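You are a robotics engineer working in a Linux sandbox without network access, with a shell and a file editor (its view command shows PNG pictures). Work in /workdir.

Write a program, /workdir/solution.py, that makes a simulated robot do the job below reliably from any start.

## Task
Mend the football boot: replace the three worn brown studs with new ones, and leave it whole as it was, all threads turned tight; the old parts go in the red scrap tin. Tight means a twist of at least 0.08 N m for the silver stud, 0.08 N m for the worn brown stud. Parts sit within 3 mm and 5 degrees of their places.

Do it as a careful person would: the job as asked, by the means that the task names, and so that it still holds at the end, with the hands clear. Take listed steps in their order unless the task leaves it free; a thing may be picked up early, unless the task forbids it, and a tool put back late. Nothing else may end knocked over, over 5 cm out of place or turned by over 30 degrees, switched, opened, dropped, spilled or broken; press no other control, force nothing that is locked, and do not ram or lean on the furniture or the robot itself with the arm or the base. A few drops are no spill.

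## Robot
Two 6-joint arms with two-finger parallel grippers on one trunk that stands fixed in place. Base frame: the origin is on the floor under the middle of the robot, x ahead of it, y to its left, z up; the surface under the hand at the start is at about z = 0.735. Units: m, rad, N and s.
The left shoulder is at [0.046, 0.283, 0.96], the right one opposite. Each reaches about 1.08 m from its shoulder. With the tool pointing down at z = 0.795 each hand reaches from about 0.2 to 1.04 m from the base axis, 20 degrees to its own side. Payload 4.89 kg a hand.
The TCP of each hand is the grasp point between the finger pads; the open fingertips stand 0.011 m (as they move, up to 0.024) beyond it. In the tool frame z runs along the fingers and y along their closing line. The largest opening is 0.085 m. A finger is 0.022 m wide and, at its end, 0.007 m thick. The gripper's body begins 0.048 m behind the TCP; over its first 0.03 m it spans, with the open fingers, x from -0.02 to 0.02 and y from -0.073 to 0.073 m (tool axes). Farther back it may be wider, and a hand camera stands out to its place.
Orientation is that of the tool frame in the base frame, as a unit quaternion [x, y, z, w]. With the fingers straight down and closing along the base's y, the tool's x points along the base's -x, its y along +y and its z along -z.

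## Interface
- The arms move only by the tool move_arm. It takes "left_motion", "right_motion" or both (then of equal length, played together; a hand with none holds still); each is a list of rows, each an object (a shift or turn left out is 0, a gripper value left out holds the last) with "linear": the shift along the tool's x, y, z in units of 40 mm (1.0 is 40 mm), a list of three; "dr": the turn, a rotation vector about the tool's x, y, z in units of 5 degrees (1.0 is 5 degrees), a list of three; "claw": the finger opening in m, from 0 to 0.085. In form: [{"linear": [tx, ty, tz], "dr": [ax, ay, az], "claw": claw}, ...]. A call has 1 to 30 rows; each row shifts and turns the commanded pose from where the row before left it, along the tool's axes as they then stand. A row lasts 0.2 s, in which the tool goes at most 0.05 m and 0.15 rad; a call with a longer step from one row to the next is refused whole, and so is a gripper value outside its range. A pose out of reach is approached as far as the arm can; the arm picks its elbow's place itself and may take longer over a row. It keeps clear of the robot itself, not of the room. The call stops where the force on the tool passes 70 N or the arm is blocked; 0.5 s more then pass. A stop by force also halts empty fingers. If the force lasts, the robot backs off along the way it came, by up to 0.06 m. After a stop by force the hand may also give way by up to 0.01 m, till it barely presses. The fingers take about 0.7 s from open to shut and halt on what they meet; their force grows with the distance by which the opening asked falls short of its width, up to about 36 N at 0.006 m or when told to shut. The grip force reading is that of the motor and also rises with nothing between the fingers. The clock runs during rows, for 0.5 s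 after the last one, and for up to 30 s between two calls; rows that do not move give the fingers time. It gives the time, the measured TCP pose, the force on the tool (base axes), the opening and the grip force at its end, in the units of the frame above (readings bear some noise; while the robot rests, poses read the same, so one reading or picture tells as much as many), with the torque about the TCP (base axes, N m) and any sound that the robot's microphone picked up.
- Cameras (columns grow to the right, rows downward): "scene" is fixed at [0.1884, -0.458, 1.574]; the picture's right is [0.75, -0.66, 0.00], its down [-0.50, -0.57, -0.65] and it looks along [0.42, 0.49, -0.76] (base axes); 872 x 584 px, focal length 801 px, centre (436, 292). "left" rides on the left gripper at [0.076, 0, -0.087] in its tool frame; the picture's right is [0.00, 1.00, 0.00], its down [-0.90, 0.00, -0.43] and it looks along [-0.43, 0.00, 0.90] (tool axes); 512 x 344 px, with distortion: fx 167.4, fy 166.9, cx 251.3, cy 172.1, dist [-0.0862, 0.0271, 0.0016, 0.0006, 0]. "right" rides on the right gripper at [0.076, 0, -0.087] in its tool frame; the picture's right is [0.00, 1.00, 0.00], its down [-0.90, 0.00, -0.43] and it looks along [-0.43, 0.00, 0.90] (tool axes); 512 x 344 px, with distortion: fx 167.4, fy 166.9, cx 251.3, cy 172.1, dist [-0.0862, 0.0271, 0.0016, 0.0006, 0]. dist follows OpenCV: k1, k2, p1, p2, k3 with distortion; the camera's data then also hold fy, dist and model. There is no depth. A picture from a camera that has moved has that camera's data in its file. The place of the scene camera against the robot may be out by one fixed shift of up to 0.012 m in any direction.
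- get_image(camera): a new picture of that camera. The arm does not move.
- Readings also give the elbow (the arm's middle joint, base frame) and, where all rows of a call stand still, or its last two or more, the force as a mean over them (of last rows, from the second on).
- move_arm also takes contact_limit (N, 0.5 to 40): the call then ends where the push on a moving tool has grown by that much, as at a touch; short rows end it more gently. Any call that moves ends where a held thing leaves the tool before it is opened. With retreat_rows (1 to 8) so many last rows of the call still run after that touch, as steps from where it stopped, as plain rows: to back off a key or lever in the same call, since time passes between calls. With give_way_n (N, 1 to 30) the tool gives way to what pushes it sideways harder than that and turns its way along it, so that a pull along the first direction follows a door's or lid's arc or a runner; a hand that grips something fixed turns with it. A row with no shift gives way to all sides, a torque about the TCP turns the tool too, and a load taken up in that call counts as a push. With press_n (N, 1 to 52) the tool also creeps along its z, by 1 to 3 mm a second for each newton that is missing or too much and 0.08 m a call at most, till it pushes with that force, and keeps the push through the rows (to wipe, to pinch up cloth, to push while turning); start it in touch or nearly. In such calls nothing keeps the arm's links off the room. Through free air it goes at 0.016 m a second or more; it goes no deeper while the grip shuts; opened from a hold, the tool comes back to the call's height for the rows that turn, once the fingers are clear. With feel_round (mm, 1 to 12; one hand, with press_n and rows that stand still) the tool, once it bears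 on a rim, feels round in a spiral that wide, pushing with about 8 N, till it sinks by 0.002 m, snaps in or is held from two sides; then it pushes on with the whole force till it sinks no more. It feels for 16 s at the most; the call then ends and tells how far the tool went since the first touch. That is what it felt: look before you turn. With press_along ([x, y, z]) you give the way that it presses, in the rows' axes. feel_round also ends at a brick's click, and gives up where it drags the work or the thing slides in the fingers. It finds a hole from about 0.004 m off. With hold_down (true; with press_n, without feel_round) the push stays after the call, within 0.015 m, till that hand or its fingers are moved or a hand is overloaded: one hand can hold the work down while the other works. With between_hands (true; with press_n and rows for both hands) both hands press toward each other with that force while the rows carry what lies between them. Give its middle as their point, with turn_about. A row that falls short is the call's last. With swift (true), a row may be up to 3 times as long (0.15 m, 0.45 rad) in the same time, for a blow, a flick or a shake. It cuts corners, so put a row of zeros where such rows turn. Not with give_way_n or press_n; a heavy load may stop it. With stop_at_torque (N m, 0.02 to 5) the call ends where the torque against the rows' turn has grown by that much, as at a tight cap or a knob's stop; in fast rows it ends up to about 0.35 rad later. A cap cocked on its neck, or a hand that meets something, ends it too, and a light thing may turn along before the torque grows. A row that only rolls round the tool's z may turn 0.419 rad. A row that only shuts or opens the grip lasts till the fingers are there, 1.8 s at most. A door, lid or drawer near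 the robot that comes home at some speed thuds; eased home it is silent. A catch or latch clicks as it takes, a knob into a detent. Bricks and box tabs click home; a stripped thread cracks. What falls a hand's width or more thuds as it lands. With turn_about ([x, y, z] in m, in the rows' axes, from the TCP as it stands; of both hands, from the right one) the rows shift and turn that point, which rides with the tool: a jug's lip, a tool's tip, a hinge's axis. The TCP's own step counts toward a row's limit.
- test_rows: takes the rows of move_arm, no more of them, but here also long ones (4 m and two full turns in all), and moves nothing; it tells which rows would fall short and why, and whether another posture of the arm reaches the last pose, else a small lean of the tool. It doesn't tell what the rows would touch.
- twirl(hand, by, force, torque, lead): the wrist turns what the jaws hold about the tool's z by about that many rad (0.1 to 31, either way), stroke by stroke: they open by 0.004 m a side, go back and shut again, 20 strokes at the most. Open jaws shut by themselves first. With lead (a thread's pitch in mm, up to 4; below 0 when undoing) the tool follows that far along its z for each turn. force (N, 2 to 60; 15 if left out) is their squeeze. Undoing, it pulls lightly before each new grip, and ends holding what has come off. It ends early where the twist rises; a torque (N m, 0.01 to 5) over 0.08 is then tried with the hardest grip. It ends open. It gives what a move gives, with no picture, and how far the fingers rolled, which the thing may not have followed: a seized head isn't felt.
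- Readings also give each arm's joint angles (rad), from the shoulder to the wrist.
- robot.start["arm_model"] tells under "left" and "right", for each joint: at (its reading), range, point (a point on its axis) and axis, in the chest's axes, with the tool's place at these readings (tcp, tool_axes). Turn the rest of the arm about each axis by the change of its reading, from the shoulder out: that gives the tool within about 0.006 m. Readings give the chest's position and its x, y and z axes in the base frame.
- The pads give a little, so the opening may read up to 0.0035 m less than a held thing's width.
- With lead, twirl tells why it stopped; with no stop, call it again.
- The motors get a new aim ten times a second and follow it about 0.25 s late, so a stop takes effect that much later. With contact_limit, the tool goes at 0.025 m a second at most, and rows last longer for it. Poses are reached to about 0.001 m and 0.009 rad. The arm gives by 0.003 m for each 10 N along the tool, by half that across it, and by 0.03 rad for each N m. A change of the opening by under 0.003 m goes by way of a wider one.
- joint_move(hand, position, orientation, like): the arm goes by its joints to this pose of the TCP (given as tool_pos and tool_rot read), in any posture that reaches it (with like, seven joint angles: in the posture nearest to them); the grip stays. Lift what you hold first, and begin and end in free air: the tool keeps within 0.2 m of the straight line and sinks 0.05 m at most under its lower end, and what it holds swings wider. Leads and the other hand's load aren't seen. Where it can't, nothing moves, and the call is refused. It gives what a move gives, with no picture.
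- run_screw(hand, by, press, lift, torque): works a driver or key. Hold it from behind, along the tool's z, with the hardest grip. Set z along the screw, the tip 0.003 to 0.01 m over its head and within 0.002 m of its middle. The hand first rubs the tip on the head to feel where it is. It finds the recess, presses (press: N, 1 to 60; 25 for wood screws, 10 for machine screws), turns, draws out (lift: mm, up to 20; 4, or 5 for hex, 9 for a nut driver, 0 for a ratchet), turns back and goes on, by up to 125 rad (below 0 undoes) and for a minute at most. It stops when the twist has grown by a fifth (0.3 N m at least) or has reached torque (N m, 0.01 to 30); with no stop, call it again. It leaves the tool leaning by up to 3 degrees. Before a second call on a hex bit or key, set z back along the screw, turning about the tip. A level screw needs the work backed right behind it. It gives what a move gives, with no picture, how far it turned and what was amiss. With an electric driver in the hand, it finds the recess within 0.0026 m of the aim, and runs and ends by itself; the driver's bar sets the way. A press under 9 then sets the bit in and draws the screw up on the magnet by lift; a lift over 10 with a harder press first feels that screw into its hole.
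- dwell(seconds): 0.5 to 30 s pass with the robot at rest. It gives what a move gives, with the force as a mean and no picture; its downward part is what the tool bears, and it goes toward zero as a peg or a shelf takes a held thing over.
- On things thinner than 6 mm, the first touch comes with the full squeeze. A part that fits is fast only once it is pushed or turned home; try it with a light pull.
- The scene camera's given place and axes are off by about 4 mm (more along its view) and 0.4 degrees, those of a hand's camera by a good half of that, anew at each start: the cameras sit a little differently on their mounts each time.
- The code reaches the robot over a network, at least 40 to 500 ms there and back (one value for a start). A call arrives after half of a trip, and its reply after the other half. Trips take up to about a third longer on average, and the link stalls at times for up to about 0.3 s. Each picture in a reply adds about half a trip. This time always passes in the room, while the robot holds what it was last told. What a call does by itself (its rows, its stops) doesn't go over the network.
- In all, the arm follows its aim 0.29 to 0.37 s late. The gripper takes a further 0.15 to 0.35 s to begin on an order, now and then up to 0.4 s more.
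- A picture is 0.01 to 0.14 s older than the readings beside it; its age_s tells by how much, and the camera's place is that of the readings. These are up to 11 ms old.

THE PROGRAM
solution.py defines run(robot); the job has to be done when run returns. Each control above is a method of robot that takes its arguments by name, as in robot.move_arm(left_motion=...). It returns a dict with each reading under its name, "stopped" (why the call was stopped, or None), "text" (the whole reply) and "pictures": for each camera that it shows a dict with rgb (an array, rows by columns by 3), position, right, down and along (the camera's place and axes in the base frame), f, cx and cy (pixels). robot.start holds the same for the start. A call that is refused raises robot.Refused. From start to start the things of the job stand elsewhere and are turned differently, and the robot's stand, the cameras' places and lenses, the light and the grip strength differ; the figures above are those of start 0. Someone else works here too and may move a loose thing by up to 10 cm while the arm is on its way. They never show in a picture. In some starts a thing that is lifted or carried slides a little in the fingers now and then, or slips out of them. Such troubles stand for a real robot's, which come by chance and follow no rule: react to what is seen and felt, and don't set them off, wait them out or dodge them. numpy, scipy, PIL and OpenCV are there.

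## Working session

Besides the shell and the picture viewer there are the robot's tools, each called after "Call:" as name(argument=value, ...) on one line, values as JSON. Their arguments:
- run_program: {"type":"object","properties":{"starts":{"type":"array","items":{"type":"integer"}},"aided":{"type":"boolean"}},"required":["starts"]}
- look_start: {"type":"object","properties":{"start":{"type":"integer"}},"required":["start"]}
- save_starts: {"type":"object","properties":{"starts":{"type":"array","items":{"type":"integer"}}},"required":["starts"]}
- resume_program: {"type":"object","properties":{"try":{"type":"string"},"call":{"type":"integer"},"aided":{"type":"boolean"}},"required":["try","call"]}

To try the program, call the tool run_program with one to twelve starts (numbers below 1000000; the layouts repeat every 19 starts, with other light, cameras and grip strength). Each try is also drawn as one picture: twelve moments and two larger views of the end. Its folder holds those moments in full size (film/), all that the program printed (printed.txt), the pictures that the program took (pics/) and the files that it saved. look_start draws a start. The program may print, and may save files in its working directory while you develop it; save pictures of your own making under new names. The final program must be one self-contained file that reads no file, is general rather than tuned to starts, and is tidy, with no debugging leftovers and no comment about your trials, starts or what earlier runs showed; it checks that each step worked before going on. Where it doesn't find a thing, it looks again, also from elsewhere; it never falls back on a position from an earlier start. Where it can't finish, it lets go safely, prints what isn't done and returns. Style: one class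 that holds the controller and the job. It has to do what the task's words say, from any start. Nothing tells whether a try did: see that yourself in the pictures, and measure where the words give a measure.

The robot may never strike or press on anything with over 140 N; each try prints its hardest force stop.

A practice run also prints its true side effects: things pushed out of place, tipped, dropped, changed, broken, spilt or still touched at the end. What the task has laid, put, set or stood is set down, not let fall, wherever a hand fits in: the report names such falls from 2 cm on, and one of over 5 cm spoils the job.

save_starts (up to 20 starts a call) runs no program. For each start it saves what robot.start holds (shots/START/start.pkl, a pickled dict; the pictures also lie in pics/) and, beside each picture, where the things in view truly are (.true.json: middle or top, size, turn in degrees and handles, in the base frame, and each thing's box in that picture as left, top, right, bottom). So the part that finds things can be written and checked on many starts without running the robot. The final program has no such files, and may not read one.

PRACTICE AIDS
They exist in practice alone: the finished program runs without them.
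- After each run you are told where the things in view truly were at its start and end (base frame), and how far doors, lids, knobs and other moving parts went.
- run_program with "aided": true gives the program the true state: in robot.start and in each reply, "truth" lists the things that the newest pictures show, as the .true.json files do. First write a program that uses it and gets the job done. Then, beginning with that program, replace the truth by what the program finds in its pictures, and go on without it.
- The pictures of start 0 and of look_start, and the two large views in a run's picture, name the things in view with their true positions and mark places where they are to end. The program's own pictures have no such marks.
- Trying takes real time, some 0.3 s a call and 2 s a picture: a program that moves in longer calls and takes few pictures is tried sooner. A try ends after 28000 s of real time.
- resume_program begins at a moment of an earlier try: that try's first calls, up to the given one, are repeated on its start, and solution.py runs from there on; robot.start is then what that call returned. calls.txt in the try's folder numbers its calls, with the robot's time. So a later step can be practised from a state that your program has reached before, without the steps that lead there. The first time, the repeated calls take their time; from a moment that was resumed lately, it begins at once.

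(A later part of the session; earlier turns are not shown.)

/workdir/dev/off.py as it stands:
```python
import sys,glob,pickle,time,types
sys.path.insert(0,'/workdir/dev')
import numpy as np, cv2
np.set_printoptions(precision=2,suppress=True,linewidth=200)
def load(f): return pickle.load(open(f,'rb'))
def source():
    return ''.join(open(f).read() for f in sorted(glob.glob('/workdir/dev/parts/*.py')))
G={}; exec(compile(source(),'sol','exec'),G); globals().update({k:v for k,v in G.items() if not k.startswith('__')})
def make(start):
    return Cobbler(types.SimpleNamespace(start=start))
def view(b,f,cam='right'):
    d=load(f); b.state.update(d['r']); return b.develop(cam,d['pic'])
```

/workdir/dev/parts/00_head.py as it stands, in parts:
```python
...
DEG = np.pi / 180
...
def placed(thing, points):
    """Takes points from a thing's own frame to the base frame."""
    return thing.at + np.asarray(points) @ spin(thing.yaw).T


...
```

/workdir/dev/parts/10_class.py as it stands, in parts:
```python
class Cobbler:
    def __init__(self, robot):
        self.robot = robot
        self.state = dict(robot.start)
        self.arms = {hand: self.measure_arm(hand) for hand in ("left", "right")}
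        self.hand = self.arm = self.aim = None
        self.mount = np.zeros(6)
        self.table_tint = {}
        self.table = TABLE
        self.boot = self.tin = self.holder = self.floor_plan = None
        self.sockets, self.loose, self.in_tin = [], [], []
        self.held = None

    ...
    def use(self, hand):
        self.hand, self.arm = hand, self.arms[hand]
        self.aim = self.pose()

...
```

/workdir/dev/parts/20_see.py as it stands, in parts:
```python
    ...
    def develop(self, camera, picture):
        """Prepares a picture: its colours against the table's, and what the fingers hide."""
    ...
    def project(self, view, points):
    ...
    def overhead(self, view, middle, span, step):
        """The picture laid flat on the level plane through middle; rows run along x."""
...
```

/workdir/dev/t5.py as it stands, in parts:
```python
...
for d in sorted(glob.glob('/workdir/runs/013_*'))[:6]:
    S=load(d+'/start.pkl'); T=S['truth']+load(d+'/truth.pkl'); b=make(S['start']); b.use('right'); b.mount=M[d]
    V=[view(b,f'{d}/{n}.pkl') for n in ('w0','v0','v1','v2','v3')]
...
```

View /workdir/dev/m.png

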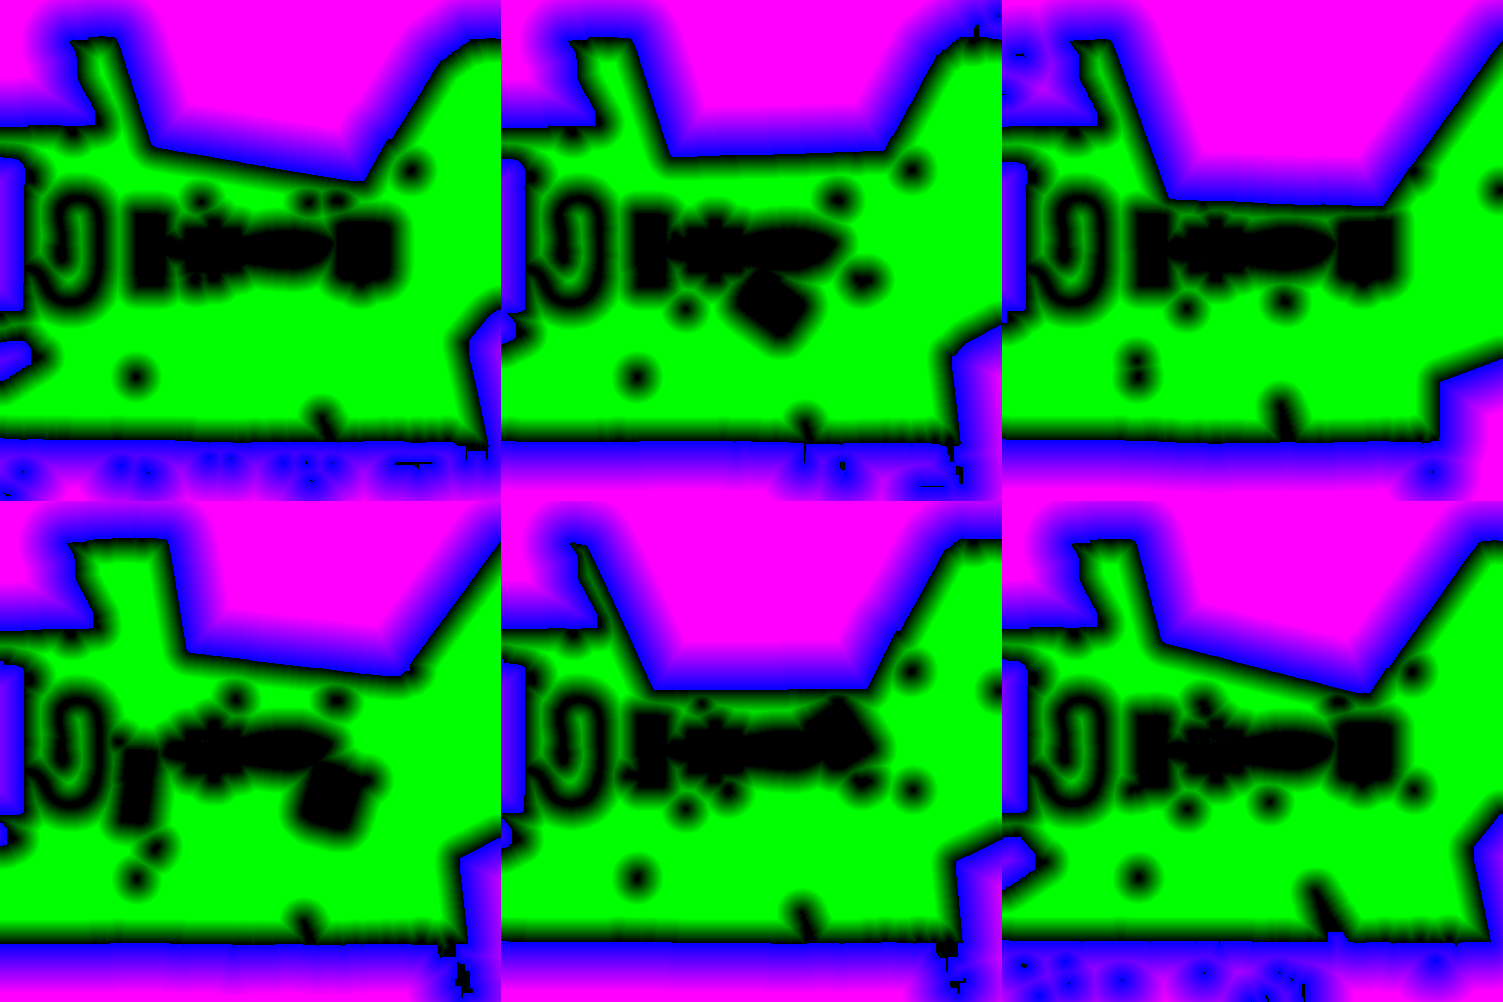

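Call:
run_program(starts=[38,39,41,43,50,51,54,55], aided=true)

```text
start 38: the program ran to its end; ended at 101 s after 39 calls; force stops 0; side effects: none; picture: runs/014_start38/film.png
truly, at the start (base frame, m): silver stud middle [0.519, 0.054, 0.746], turned -129.0 degrees; silver stud middle [0.599, 0.048, 0.853], turned -90.0 degrees; silver stud middle [0.549, -0.074, 0.853], turned -90.0 degrees; silver stud middle [0.599, 0.106, 0.746], turned -164.0 degrees; silver stud middle [0.669, -0.163, 0.746], turned -68.0 degrees; silver stud middle [0.606, -0.13, 0.853], turned -90.0 degrees; worn brown stud middle [0.557, 0.048, 0.849], turned -90.0 degrees; worn brown stud middle [0.607, -0.074, 0.849], turned -90.0 degrees; worn brown stud middle [0.556, -0.13, 0.849], turned -90.0 degrees; scrap tin top [0.578, -0.263, 0.739], turned -90.0 degrees; red scrap tin middle [0.578, -0.263, 0.749], turned -90.0 degrees; stud holder middle [0.578, 0.142, 0.745], turned -90.0 degrees; red lace middle [0.57, 0.312, 0.745]; red lace tip middle [0.565, 0.322, 0.738], turned -91.0 degrees; leaflet middle [0.841, -0.08, 0.868], turned -100.0 degrees
truly, at the end (base frame, m): silver stud middle [0.519, 0.054, 0.746], turned -129.0 degrees; silver stud middle [0.599, 0.048, 0.853], turned -90.0 degrees; silver stud middle [0.549, -0.074, 0.853], turned -90.0 degrees; silver stud middle [0.599, 0.106, 0.746], turned -164.0 degrees; silver stud middle [0.669, -0.163, 0.746], turned -68.0 degrees; silver stud middle [0.606, -0.13, 0.853], turned -90.0 degrees; worn brown stud middle [0.557, 0.048, 0.849], turned -90.0 degrees; worn brown stud middle [0.607, -0.074, 0.849], turned -90.0 degrees; worn brown stud middle [0.556, -0.13, 0.849],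 turned -90.0 degrees; scrap tin top [0.578, -0.263, 0.739], turned -90.0 degrees; stud holder middle [0.578, 0.142, 0.745], turned -90.0 degrees; leaflet middle [0.841, -0.08, 0.868], turned -100.0 degrees; red scrap tin middle [0.578, -0.263, 0.749], turned -90.0 degrees; red lace middle [0.57, 0.312, 0.745]; red lace tip middle [0.565, 0.322, 0.738], turned -91.0 degrees
table 0.7351000000000001 boot [0.6653 0.5032] -90.22960915150534 mount [ 0.9  2.1  0.8 -0.5 -0.5  0.8] ['silver', 'brown', 'brown', 'silver', 'silver', 'brown']

start 39: the program ran to its end; ended at 83 s after 30 calls; force stops 0; side effects: none; picture: runs/014_start39/film.png
truly, at the start (base frame, m): silver stud middle [0.489, 0.016, 0.746], turned -49.0 degrees; silver stud middle [0.649, -0.002, 0.853], turned -90.0 degrees; silver stud middle [0.599, -0.124, 0.853], turned -90.0 degrees; silver stud middle [0.656, 0.046, 0.746], turned -144.0 degrees; silver stud middle [0.55, 0.139, 0.746], turned -13.0 degrees; silver stud middle [0.656, -0.18, 0.853], turned -90.0 degrees; worn brown stud middle [0.607, -0.002, 0.849], turned -90.0 degrees; worn brown stud middle [0.657, -0.124, 0.849], turned -90.0 degrees; worn brown stud middle [0.606, -0.18, 0.849], turned -90.0 degrees; scrap tin top [0.526, -0.136, 0.739], turned -37.0 degrees; red lace middle [0.62, 0.263, 0.745]; red lace tip middle [0.615, 0.272, 0.738], turned -91.0 degrees; stud holder middle [0.628, 0.092, 0.745], turned -90.0 degrees; red scrap tin middle [0.526, -0.136, 0.749], turned -37.0 degrees
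truly, at the end (base frame, m): silver stud middle [0.489, 0.016, 0.746], turned -49.0 degrees; silver stud middle [0.649, -0.002, 0.853], turned -90.0 degrees; silver stud middle [0.599, -0.124, 0.853], turned -90.0 degrees; silver stud middle [0.656, 0.046, 0.746], turned -144.0 degrees; silver stud middle [0.55, 0.139, 0.746], turned -13.0 degrees; silver stud middle [0.656, -0.18, 0.853], turned -90.0 degrees; worn brown stud middle [0.607, -0.002, 0.849], turned -90.0 degrees; worn brown stud middle [0.657, -0.124, 0.849], turned -90.0 degrees; worn brown stud middle [0.606, -0.18, 0.849], turned -90.0 degrees; scrap tin top [0.526, -0.136, 0.739], turned -37.0 degrees; red scrap tin middle [0.526, -0.136, 0.749], turned -37.0 degrees; stud holder middle [0.628, 0.092, 0.745], turned -90.0 degrees; leaflet middle [0.914, -0.149, 0.868], turned -88.0 degrees; red lace middle [0.62, 0.263, 0.745]; red lace tip middle [0.615, 0.272, 0.738], turned -91.0 degrees
table 0.7351000000000001 boot [-0.248   0.9121] -90.05605365426254 mount [-0.  -0.3 -1.5  1.2  4.8 -2.7] ['silver', 'brown', 'brown', 'silver', 'silver', 'brown']
the hand did not get where it was sent: None
the hand did not get where it was sent: None

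start 41: the program ran to its end; ended at 73 s after 34 calls; force stops 0; side effects: none; picture: runs/014_start41/film.png
truly, at the start (base frame, m): silver stud middle [0.665, -0.062, 0.746], turned -145.0 degrees; silver stud middle [0.799, -0.052, 0.853], turned -90.0 degrees; silver stud middle [0.749, -0.174, 0.853], turned -90.0 degrees; silver stud middle [0.678, -0.214, 0.746], turned -137.0 degrees; silver stud middle [0.644, -0.136, 0.746], turned 113.0 degrees; silver stud middle [0.806, -0.23, 0.853], turned -90.0 degrees; worn brown stud middle [0.757, -0.052, 0.849], turned -90.0 degrees; worn brown stud middle [0.807, -0.174, 0.849], turned -90.0 degrees; worn brown stud middle [0.756, -0.23, 0.849], turned -90.0 degrees; scrap tin top [0.778, -0.363, 0.739], turned -90.0 degrees; red scrap tin middle [0.778, -0.363, 0.749], turned -90.0 degrees; stud holder middle [0.778, 0.042, 0.745], turned -90.0 degrees; red lace middle [0.77, 0.213, 0.745]; red lace tip middle [0.765, 0.222, 0.738], turned -91.0 degrees
truly, at the end (base frame, m): silver stud middle [0.665, -0.062, 0.746], turned -145.0 degrees; silver stud middle [0.799, -0.052, 0.853], turned -90.0 degrees; silver stud middle [0.749, -0.174, 0.853], turned -90.0 degrees; silver stud middle [0.678, -0.214, 0.746], turned -137.0 degrees; silver stud middle [0.644, -0.136, 0.746], turned 113.0 degrees; silver stud middle [0.806, -0.23, 0.853], turned -90.0 degrees; worn brown stud middle [0.757, -0.052, 0.849], turned -90.0 degrees; worn brown stud middle [0.807, -0.174, 0.849], turned -90.0 degrees; worn brown stud middle [0.756, -0.23, 0.849], turned -90.0 degrees; scrap tin top [0.778, -0.363, 0.739], turned -90.0 degrees; leaflet middle [0.967, -0.199, 0.868], turned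 -92.0 degrees; stud holder middle [0.778, 0.042, 0.745], turned -90.0 degrees; red scrap tin middle [0.778, -0.363, 0.749], turned -90.0 degrees; red lace middle [0.77, 0.213, 0.745]; red lace tip middle [0.765, 0.222, 0.738], turned -91.0 degrees
table 0.7349000000000001 boot [-0.3713  0.5331] -90.10550441908318 mount [ 0.7  0.8  1.  -2.3  5.4 -0.3] ['silver', 'brown', 'brown', 'silver', 'silver', 'brown']

start 43: the program ran to its end; ended at 111 s after 41 calls; force stops 0; side effects: none; picture: runs/014_start43/film.png
truly, at the start (base frame, m): silver stud middle [0.49, 0.085, 0.743], turned -115.0 degrees; silver stud middle [0.699, -0.002, 0.853], turned -90.0 degrees; silver stud middle [0.649, -0.124, 0.853], turned -90.0 degrees; silver stud middle [0.778, -0.074, 0.746], turned 32.0 degrees; silver stud middle [0.699, 0.15, 0.743], turned -164.0 degrees; silver stud middle [0.706, -0.18, 0.853], turned -90.0 degrees; worn brown stud middle [0.657, -0.002, 0.849], turned -90.0 degrees; worn brown stud middle [0.707, -0.124, 0.849], turned -90.0 degrees; worn brown stud middle [0.656, -0.18, 0.849], turned -90.0 degrees; scrap tin top [0.59, -0.252, 0.739], turned -106.0 degrees; stud holder middle [0.611, 0.117, 0.745], turned -98.0 degrees; red scrap tin middle [0.59, -0.252, 0.749], turned -106.0 degrees; red lace middle [0.67, 0.262, 0.745]; red lace tip middle [0.665, 0.272, 0.738], turned -91.0 degrees
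truly, at the end (base frame, m): silver stud middle [0.49, 0.085, 0.743], turned -115.0 degrees; silver stud middle [0.699, -0.002, 0.853], turned -90.0 degrees; silver stud middle [0.649, -0.124, 0.853], turned -90.0 degrees; silver stud middle [0.778, -0.074, 0.746], turned 32.0 degrees; silver stud middle [0.699, 0.15, 0.743], turned -164.0 degrees; silver stud middle [0.706, -0.18, 0.853], turned -90.0 degrees; worn brown stud middle [0.657, -0.002, 0.849], turned -90.0 degrees; worn brown stud middle [0.707, -0.124, 0.849], turned -90.0 degrees; worn brown stud middle [0.656, -0.18, 0.849], turned -90.0 degrees; scrap tin top [0.59, -0.252, 0.739], turned -106.0 degrees; red scrap tin middle [0.59, -0.252, 0.749], turned -106.0 degrees; stud holder middle [0.611, 0.117, 0.745], turned -98.0 degrees; leaflet middle [0.943, -0.198, 0.868], turned -97.0 degrees; red lace middle [0.67, 0.262, 0.745]; red lace tip middle [0.665, 0.272, 0.738], turned -91.0 degrees
table 0.7351000000000001 boot [ 0.0445 -0.9833] -89.97632262664197 mount [ 0.2 -0.5 -0.  -4.   3.8 -1.9] ['silver', 'brown', 'brown', 'silver', 'silver', 'brown']

start 50: the program ran to its end; ended at 104 s after 44 calls; force stops 0; side effects: none; picture: runs/014_start50/film.png
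truly, at the start (base frame, m): silver stud middle [0.721, -0.085, 0.746], turned 131.0 degrees; silver stud middle [0.849, 0.048, 0.853], turned -90.0 degrees; silver stud middle [0.799, -0.074, 0.853], turned -90.0 degrees; silver stud middle [0.908, -0.066, 0.746], turned 132.0 degrees; silver stud middle [0.758, 0.164, 0.746], turned 85.0 degrees; silver stud middle [0.856, -0.13, 0.853], turned -90.0 degrees; worn brown stud middle [0.807, 0.048, 0.849], turned -90.0 degrees; worn brown stud middle [0.857, -0.074, 0.849], turned -90.0 degrees; worn brown stud middle [0.806, -0.13, 0.849], turned -90.0 degrees; scrap tin top [0.845, -0.209, 0.739], turned 71.0 degrees; stud holder middle [0.758, 0.125, 0.745], turned -53.0 degrees; red lace middle [0.819, 0.313, 0.745]; red lace tip middle [0.815, 0.322, 0.738], turned -91.0 degrees; red scrap tin middle [0.845, -0.209, 0.749], turned 71.0 degrees
truly, at the end (base frame, m): silver stud middle [0.721, -0.085, 0.746], turned 131.0 degrees; silver stud middle [0.849, 0.048, 0.853], turned -90.0 degrees; silver stud middle [0.799, -0.074, 0.853], turned -90.0 degrees; silver stud middle [0.758, 0.164, 0.746], turned 85.0 degrees; silver stud middle [0.856, -0.13, 0.853], turned -90.0 degrees; worn brown stud middle [0.807, 0.048, 0.849], turned -90.0 degrees; worn brown stud middle [0.857, -0.074, 0.849], turned -90.0 degrees; worn brown stud middle [0.806, -0.13, 0.849], turned -90.0 degrees; red scrap tin middle [0.845, -0.209, 0.749], turned 71.0 degrees; stud holder middle [0.758, 0.125, 0.745], turned -53.0 degrees; leaflet middle [1.097, -0.119, 0.868], turned -94.0 degrees; red lace middle [0.819, 0.313, 0.745]; red lace tip middle [0.815, 0.322, 0.738], turned -91.0 degrees
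table 0.7351000000000001 boot [-0.7437  0.6936] -90.12672228079265 mount [-0.9 -0.5  0.  -0.1  0.8  2.5] ['silver', 'brown', 'brown', 'silver', 'silver', 'brown']

start 51: the program ran to its end; ended at 86 s after 36 calls; force stops 0; side effects: none; picture: runs/014_start51/film.png
truly, at the start (base frame, m): silver stud middle [0.64, 0.219, 0.746], turned -112.0 degrees; silver stud middle [0.749, 0.048, 0.853], turned -90.0 degrees; silver stud middle [0.699, -0.074, 0.853], turned -90.0 degrees; silver stud middle [0.67, 0.094, 0.743], turned 156.0 degrees; silver stud middle [0.839, -0.14, 0.746], turned -7.0 degrees; silver stud middle [0.756, -0.13, 0.853], turned -90.0 degrees; worn brown stud middle [0.707, 0.048, 0.849], turned -90.0 degrees; worn brown stud middle [0.757, -0.074, 0.849], turned -90.0 degrees; worn brown stud middle [0.706, -0.13, 0.849], turned -90.0 degrees; scrap tin top [0.619, -0.124, 0.739], turned 134.0 degrees; red scrap tin middle [0.619, -0.124, 0.749], turned 134.0 degrees; red lace middle [0.72, 0.312, 0.745]; stud holder middle [0.728, 0.142, 0.745], turned -90.0 degrees; red lace tip middle [0.715, 0.322, 0.738], turned -91.0 degrees
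truly, at the end (base frame, m): silver stud middle [0.64, 0.219, 0.746], turned -112.0 degrees; silver stud middle [0.749, 0.048, 0.853], turned -90.0 degrees; silver stud middle [0.699, -0.074, 0.853], turned -90.0 degrees; silver stud middle [0.67, 0.094, 0.743], turned 156.0 degrees; silver stud middle [0.839, -0.14, 0.746], turned -7.0 degrees; silver stud middle [0.756, -0.13, 0.853], turned -90.0 degrees; worn brown stud middle [0.707, 0.048, 0.849], turned -90.0 degrees; worn brown stud middle [0.757, -0.074, 0.849], turned -90.0 degrees; worn brown stud middle [0.706, -0.13, 0.849], turned -90.0 degrees; scrap tin top [0.619, -0.124, 0.739], turned 134.0 degrees; red scrap tin middle [0.619, -0.124, 0.749], turned 134.0 degrees; stud holder middle [0.728, 0.142, 0.745], turned -90.0 degrees; leaflet middle [1.024, -0.131, 0.868], turned -89.0 degrees; red lace middle [0.72, 0.312, 0.745]; red lace tip middle [0.715, 0.322, 0.738], turned -91.0 degrees
table 0.7351000000000001 boot [-1.1165  0.5634] -90.24506127250386 mount [ 1.7  2.9 -1.1 -5.   0.6 -1.4] ['silver', 'brown', 'brown', 'silver', 'silver', 'brown']

start 54: the program ran to its end; ended at 90 s after 40 calls; force stops 0; side effects: none; picture: runs/014_start54/film.png
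truly, at the start (base frame, m): silver stud middle [0.614, -0.003, 0.746], turned -155.0 degrees; silver stud middle [0.599, -0.152, 0.853], turned -90.0 degrees; silver stud middle [0.549, -0.274, 0.853], turned -90.0 degrees; silver stud middle [0.673, -0.005, 0.746], turned 129.0 degrees; silver stud middle [0.597, -0.097, 0.746], turned -4.0 degrees; silver stud middle [0.606, -0.33, 0.853], turned -90.0 degrees; worn brown stud middle [0.557, -0.152, 0.849], turned -90.0 degrees; worn brown stud middle [0.607, -0.274, 0.849], turned -90.0 degrees; worn brown stud middle [0.556, -0.33, 0.849], turned -90.0 degrees; scrap tin top [0.482, -0.322, 0.739], turned -156.0 degrees; red scrap tin middle [0.482, -0.322, 0.749], turned -156.0 degrees; stud holder middle [0.578, -0.058, 0.745], turned -90.0 degrees; red lace middle [0.57, 0.112, 0.745]; red lace tip middle [0.565, 0.122, 0.738], turned -91.0 degrees
truly, at the end (base frame, m): silver stud middle [0.614, -0.003, 0.746], turned -155.0 degrees; silver stud middle [0.599, -0.152, 0.853], turned -90.0 degrees; silver stud middle [0.549, -0.274, 0.853], turned -90.0 degrees; silver stud middle [0.673, -0.005, 0.746], turned 129.0 degrees; silver stud middle [0.597, -0.097, 0.746], turned -4.0 degrees; silver stud middle [0.606, -0.33, 0.853], turned -90.0 degrees; worn brown stud middle [0.557, -0.152, 0.849], turned -90.0 degrees; worn brown stud middle [0.607, -0.274, 0.849], turned -90.0 degrees; worn brown stud middle [0.556, -0.33, 0.849], turned -90.0 degrees; scrap tin top [0.482, -0.322, 0.739], turned -156.0 degrees; red scrap tin middle [0.482, -0.322, 0.749], turned -156.0 degrees; stud holder middle [0.578, -0.058, 0.745], turned -90.0 degrees; leaflet middle [0.834, -0.27, 0.868], turned -78.0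 degrees; red lace middle [0.57, 0.112, 0.745]; red lace tip middle [0.565, 0.122, 0.738], turned -91.0 degrees
table 0.7351000000000001 boot [0.6004 0.3352] -90.16561718174516 mount [-1.4  2.1  0.  -1.7  5.  -1.5] ['silver', 'brown', 'brown', 'silver', 'silver', 'brown']
the hand did not get where it was sent: stopped in row 5 (right hand): the force on the tool changed by as much as was asked; the commanded pose now lies on the row's line, as far along as the tool got

start 55: the program ran to its end; ended at 104 s after 41 calls; force stops 0; side effects: none; picture: runs/014_start55/film.png
truly, at the start (base frame, m): silver stud middle [0.742, 0.099, 0.746], turned -134.0 degrees; silver stud middle [0.799, 0.048, 0.853], turned -90.0 degrees; silver stud middle [0.749, -0.074, 0.853], turned -90.0 degrees; silver stud middle [0.883, -0.028, 0.746], turned -107.0 degrees; silver stud middle [0.654, 0.035, 0.746], turned -47.0 degrees; silver stud middle [0.806, -0.13, 0.853], turned -90.0 degrees; worn brown stud middle [0.757, 0.048, 0.849], turned -90.0 degrees; worn brown stud middle [0.807, -0.074, 0.849], turned -90.0 degrees; worn brown stud middle [0.756, -0.13, 0.849], turned -90.0 degrees; scrap tin top [0.775, -0.207, 0.739], turned 125.0 degrees; red lace middle [0.77, 0.312, 0.745]; red lace tip middle [0.765, 0.322, 0.738], turned -91.0 degrees; stud holder middle [0.778, 0.142, 0.745], turned -90.0 degrees; red scrap tin middle [0.775, -0.207, 0.749], turned 125.0 degrees
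truly, at the end (base frame, m): silver stud middle [0.742, 0.099, 0.746], turned -134.0 degrees; silver stud middle [0.799, 0.048, 0.853], turned -90.0 degrees; silver stud middle [0.749, -0.074, 0.853], turned -90.0 degrees; silver stud middle [0.883, -0.028, 0.746], turned -107.0 degrees; silver stud middle [0.654, 0.035, 0.746], turned -47.0 degrees; silver stud middle [0.806, -0.13, 0.853], turned -90.0 degrees; worn brown stud middle [0.757, 0.048, 0.849], turned -90.0 degrees; worn brown stud middle [0.807, -0.074, 0.849], turned -90.0 degrees; worn brown stud middle [0.756, -0.13, 0.849], turned -90.0 degrees; scrap tin top [0.775, -0.207, 0.739], turned 125.0 degrees; red scrap tin middle [0.775, -0.207, 0.749], turned 125.0 degrees; stud holder middle [0.778, 0.142, 0.745], turned -90.0 degrees; leaflet middle [1.039, -0.081, 0.868], turned -81.0 degrees; red lace middle [0.77, 0.312, 0.745]; red lace tip middle [0.765, 0.322, 0.738], turned -91.0 degrees
table 0.7349000000000001 boot [-0.8274  0.5694] -90.11726785430996 mount [-1.  -0.1  0.3 -3.  -1.5 -0.1] ['silver', 'brown', 'brown', 'silver', 'silver', 'brown']
```

```bash
cd /workdir; cut -c1-220 runs/014_start39/log.txt | tail -22; echo; grep -B6 -A2 "stopped in row 5" runs/014_start54/log.txt | cut -c1-220; tail -5 runs/014_start39/calls.txt | cut -c1-300
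```

```text
   PIC 4 
30 travel<views_from<circle_boot<begin 12 [ 0.6322 -0.0304  0.9287] e [ 2.3 -1.5 -0.7] lean 0 q 2.35 gap 0.0 F [-1.2, -0.2, 0.0] Mz 0.02  
   PIC 5 
plan 2.9485480785369873 ([0.489, 0.016, 0.746], -49.0, 0)
47 travel<views_from 5 [ 0.4632 -0.0845  0.7975] e [ 0.1 -3.9 -3.5] lean 1 q 2.27 gap 0.0 F [-0.8, -0.8, -0.7] Mz 0.02  
plan 2.4234097003936768 ([0.656, 0.046, 0.746], -144.0, 0)
49 travel<views_from 3 [ 0.4666 -0.0817  0.9164] e [3.4 2.8 1.3] lean 0 q 2.28 gap 0.0 F [0.7, 0.3, 0.4] Mz -0.03  
52 travel<views_from 7 [0.7303 0.0025 0.915 ] e [ 4.3  1.5 -0.1] lean 0 q 1.96 gap 0.0 F [0.3, 0.2, -0.6] Mz -0.02  
57 travel<views_from 8 [0.728  0.0061 0.7996] e [ 2.   5.1 -1.4] lean 0 q 1.97 gap 0.0 F [0.3, -0.1, 0.3] Mz 0.0 {'contact_limit': 6} 
plan 1.2396810054779053 ([0.55, 0.139, 0.746], -13.0, 0)
60 travel<views_from 3 [0.7282 0.0042 0.9144] e [ 0.2 -1.9 -0.7] lean 0 q 1.97 gap 0.0 F [-0.4, -0.6, 1.0] Mz -0.01  
62 travel<views_from 6 [0.4935 0.0791 0.9146] e [-0.5  1.7 -0.5] lean 0 q 1.96 gap 0.0 F [0.5, 0.1, 0.2] Mz 0.01  
67 travel<views_from 8 [0.4935 0.0763 0.8021] e [-0.5 -1.1  1.1] lean 0 q 1.96 gap 0.0 F [0.6, -0.1, 0.7] Mz -0.02 {'contact_limit': 6} 
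   PIC 6 ([0.55, 0.139, 0.746], -13.0, 0)
69 travel<views_from 4 [0.6311 0.1107 0.8006] e [ 1.8 -3.  -0.4] lean 0 q 1.89 gap 0.0 F [0.3, -0.2, 0.6] Mz 0.01  
   PIC 7 ([0.55, 0.139, 0.746], -13.0, 0)
71 travel<views_from 3 [0.6311 0.112  0.915 ] e [ 1.8 -1.7 -0.1] lean 0 q 1.89 gap 0.0 F [0.2, 0.4, -1.0] Mz 0.02  
72 travel<views_from 3 [0.5505 0.0371 0.9153] e [ 0.5 -1.9  0.2] lean 0 q 2.12 gap 0.0 F [0.1, -0.2, -0.2] Mz 0.0  
78 travel<views_from 8 [0.5497 0.0362 0.8041] e [-0.3 -2.8  3.1] lean 0 q 2.12 gap 0.0 F [0.2, -0.6, 0.0] Mz 0.0 {'contact_limit': 6} 
   PIC 8 ([0.55, 0.139, 0.746], -13.0, 0)
80 travel 3 [0.5504 0.0392 0.9152] e [0.4 0.2 0.1] lean 0 q 2.12 gap 0.0 F [1.1, 0.8, 0.4] Mz 0.03  
83 travel 12 [ 0.6298 -0.1021  0.9455] e [ 2.  -3.   1.1] lean 0 q 0.29 gap 0.0 F [-0.2, -0.2, -0.3] Mz -0.01  

56 travel<views_from 2 [0.7547 0.0123 0.8005] e [ 0.4 -0.4 -0.5] lean 0 q 1.18 gap 0.0001 F [-0.4, -0.5, 0.9] Mz 0.04  
   PIC 9 ([0.673, -0.005, 0.746], 129.0, 0)
58 travel<views_from 4 [ 0.6563 -0.0856  0.799 ] e [ 1.   0.7 -2. ] lean 0 q 1.10 gap 0.0001 F [0.5, 0.1, 0.0] Mz 0.02  
   PIC 10 ([0.673, -0.005, 0.746], 129.0, 0)
60 travel<views_from 3 [ 0.6561 -0.0866  0.9139] e [ 0.8 -0.3 -1.2] lean 0 q 1.10 gap 0.0001 F [-0.4, 0.4, 0.3] Mz -0.01  
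61 travel<views_from 3 [ 0.7613 -0.0551  0.914 ] e [ 1.7 -0.1 -1.1] lean 0 q 0.84 gap 0.0001 F [-1.0, 0.0, 0.0] Mz -0.04  
64 travel<views_from 8 [ 0.7607 -0.056   0.8628] e [ 1.1 -1.  61.8] lean 0 q 0.84 gap 0.0001 F [-0.6, -0.6, -0.4] Mz 0.01 {'contact_limit': 6} stopped in row 5 (right hand): the force on the tool changed by as much as wa
plan 1.6279046535491943 ([0.597, -0.097, 0.746], -4.0, 0)
67 travel<views_from 3 [ 0.6722 -0.06    0.8017] e [ 1.2 -1.1  0.7] lean 0 q 0.87 gap 0.0001 F [0.6, 0.4, 0.6] Mz 0.0  
26 72.4 s move_arm
27 77.7 s move_arm
28 77.9 s get_image
29 79.5 s move_arm
30 82.8 s move_arm
```

```bash
cd /workdir/dev; cat > t6.py <<'E'
from off import *
d='/workdir/runs/013_start24'; S=load(d+'/start.pkl'); T=S['truth']+load(d+'/truth.pkl'); b=make(S['start']); b.use('right')
L=[t for t in T if t['name']=='leaflet'][0]; print(L)
p=load(d+'/s0.pkl')['pic']; v=b.develop('scene',p); im=p['rgb'][:,:,::-1].copy()
th=Record(at=np.array(L['centre'][:2]+[0.735]),yaw=L['yaw']*DEG)
for y,z,c in ((-0.0965,0,(0,0,255)),(0,0.265,(255,0,0)),(0.0385,0.265,(0,255,0)),(0.0965,0.265,(0,255,255)),(0.0965,0,(255,0,255))):
    q=b.project(v,placed(th,[(-0.21,y,z),(0.21,y,z)])).astype(int); cv2.line(im,tuple(q[0]),tuple(q[1]),c,1)
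cv2.imwrite('m2.png',im[:480,:520])
rows=[]
for d in sorted(glob.glob('/workdir/runs/014_*')):
    b=make(load(d+'/start.pkl')); b.use('right'); G2={}
    for f in sorted(glob.glob(d+'/p0*.pkl')):
        D=load(f)
        if not D['tag']: continue
        b.mount=D['mount']; b.table_tint=pickle.loads(D['world'])['table_tint']; v=view(b,f); tag=eval(D['tag'])
        s=b.overhead(v,np.array(tag[0]),0.022,0.0005); g=s.light-(s.red+s.blue)/3
        im=np.clip(np.exp(np.dstack([g+s.blue-.15,g,g+s.red-.15]))/180,0,1)*s.shown[...,None]
        m=np.dstack([np.clip(.3+(s.red+s.blue)*2.5,0,1)*s.shown]*3)
        G2.setdefault(D['tag'],[]).append((im,m))
    for k,l in G2.items():
        while len(l)<3: l.append((im*0,im*0))
        r=np.hstack([x[0] for x in l]+[x[1] for x in l]).astype(np.float32).copy(); t=eval(k); cv2.putText(r,f'{d[-2:]} t{t[2]} y{t[1]:.0f}',(2,10),0,.35,(0,1,1)); rows.append(r)
while len(rows)%3: rows.append(rows[0]*0)
h=len(rows)//3
cv2.imwrite('m.png',cv2.resize((np.hstack([np.vstack(rows[i*h:i*h+h]) for i in range(3)])*255).astype(np.uint8),None,fx=1.2,fy=1.2))
E
python3 t6.py; head -12 ../runs/014_start39/log.txt | cut -c1-200
```

```text
{'name': 'leaflet', 'centre': [0.943, -0.197, 0.868], 'size': [0.42, 0.193, 0.265], 'yaw': -97.0, 'tilt': 0, 'foot_top_z': [0.735, 1.0]}
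4 begin 7 [0.3579 0.2875 1.2933] e [-1.9  1.5  3.5] lean 0 q -0.01 gap 0.0854 F [-0.3, 0.0, -0.7] Mz 0.02  
7 begin 6 [ 0.6226 -0.1046  1.0305] e [-3.3  1.3 -3.8] lean 0 q 0.00 gap 0.0 F [-0.7, -0.1, 0.1] Mz 0.0  
   PIC 1 
9 begin 4 [ 0.6311 -0.0636  0.899 ] e [ 1.2 -0.2 -0.3] lean 0 q -0.00 gap 0.0 F [0.1, 1.2, 0.1] Mz 0.02  
14 begin 26 [ 0.6326 -0.0653  0.8679] e [ 2.7 -1.9 18.6] lean 0 q -0.01 gap 0.0 F [-0.9, -0.5, 1.1] Mz 0.01 {'contact_limit': 2} stopped in row 21 (right hand): the force on the tool changed by as muc
15 begin 2 [ 0.6312 -0.0666  0.9288] e [ 1.3 -3.2  0.9] lean 0 q -0.01 gap 0.0 F [1.2, 0.1, 0.0] Mz 0.05  
20 travel<views_from<circle_boot<begin 16 [ 0.6318 -0.15    0.9278] e [ 1.9 -1.1 -1.6] lean 0 q -2.35 gap 0.0 F [0.2, -0.5, -0.2] Mz 0.01  
   PIC 2 
23 travel<views_from<circle_boot<begin 12 [ 0.6327 -0.1508  0.9291] e [ 2.8 -1.9 -0.3] lean 0 q -0.80 gap 0.0 F [-0.4, 0.8, 0.1] Mz 0.01  
   PIC 3 
27 travel<views_from<circle_boot<begin 11 [ 0.6324 -0.0287  0.9292] e [ 2.5  0.2 -0.2] lean 0 q 0.81 gap 0.0 F [0.9, -0.4, -0.9] Mz 0.01  
   PIC 4 
```

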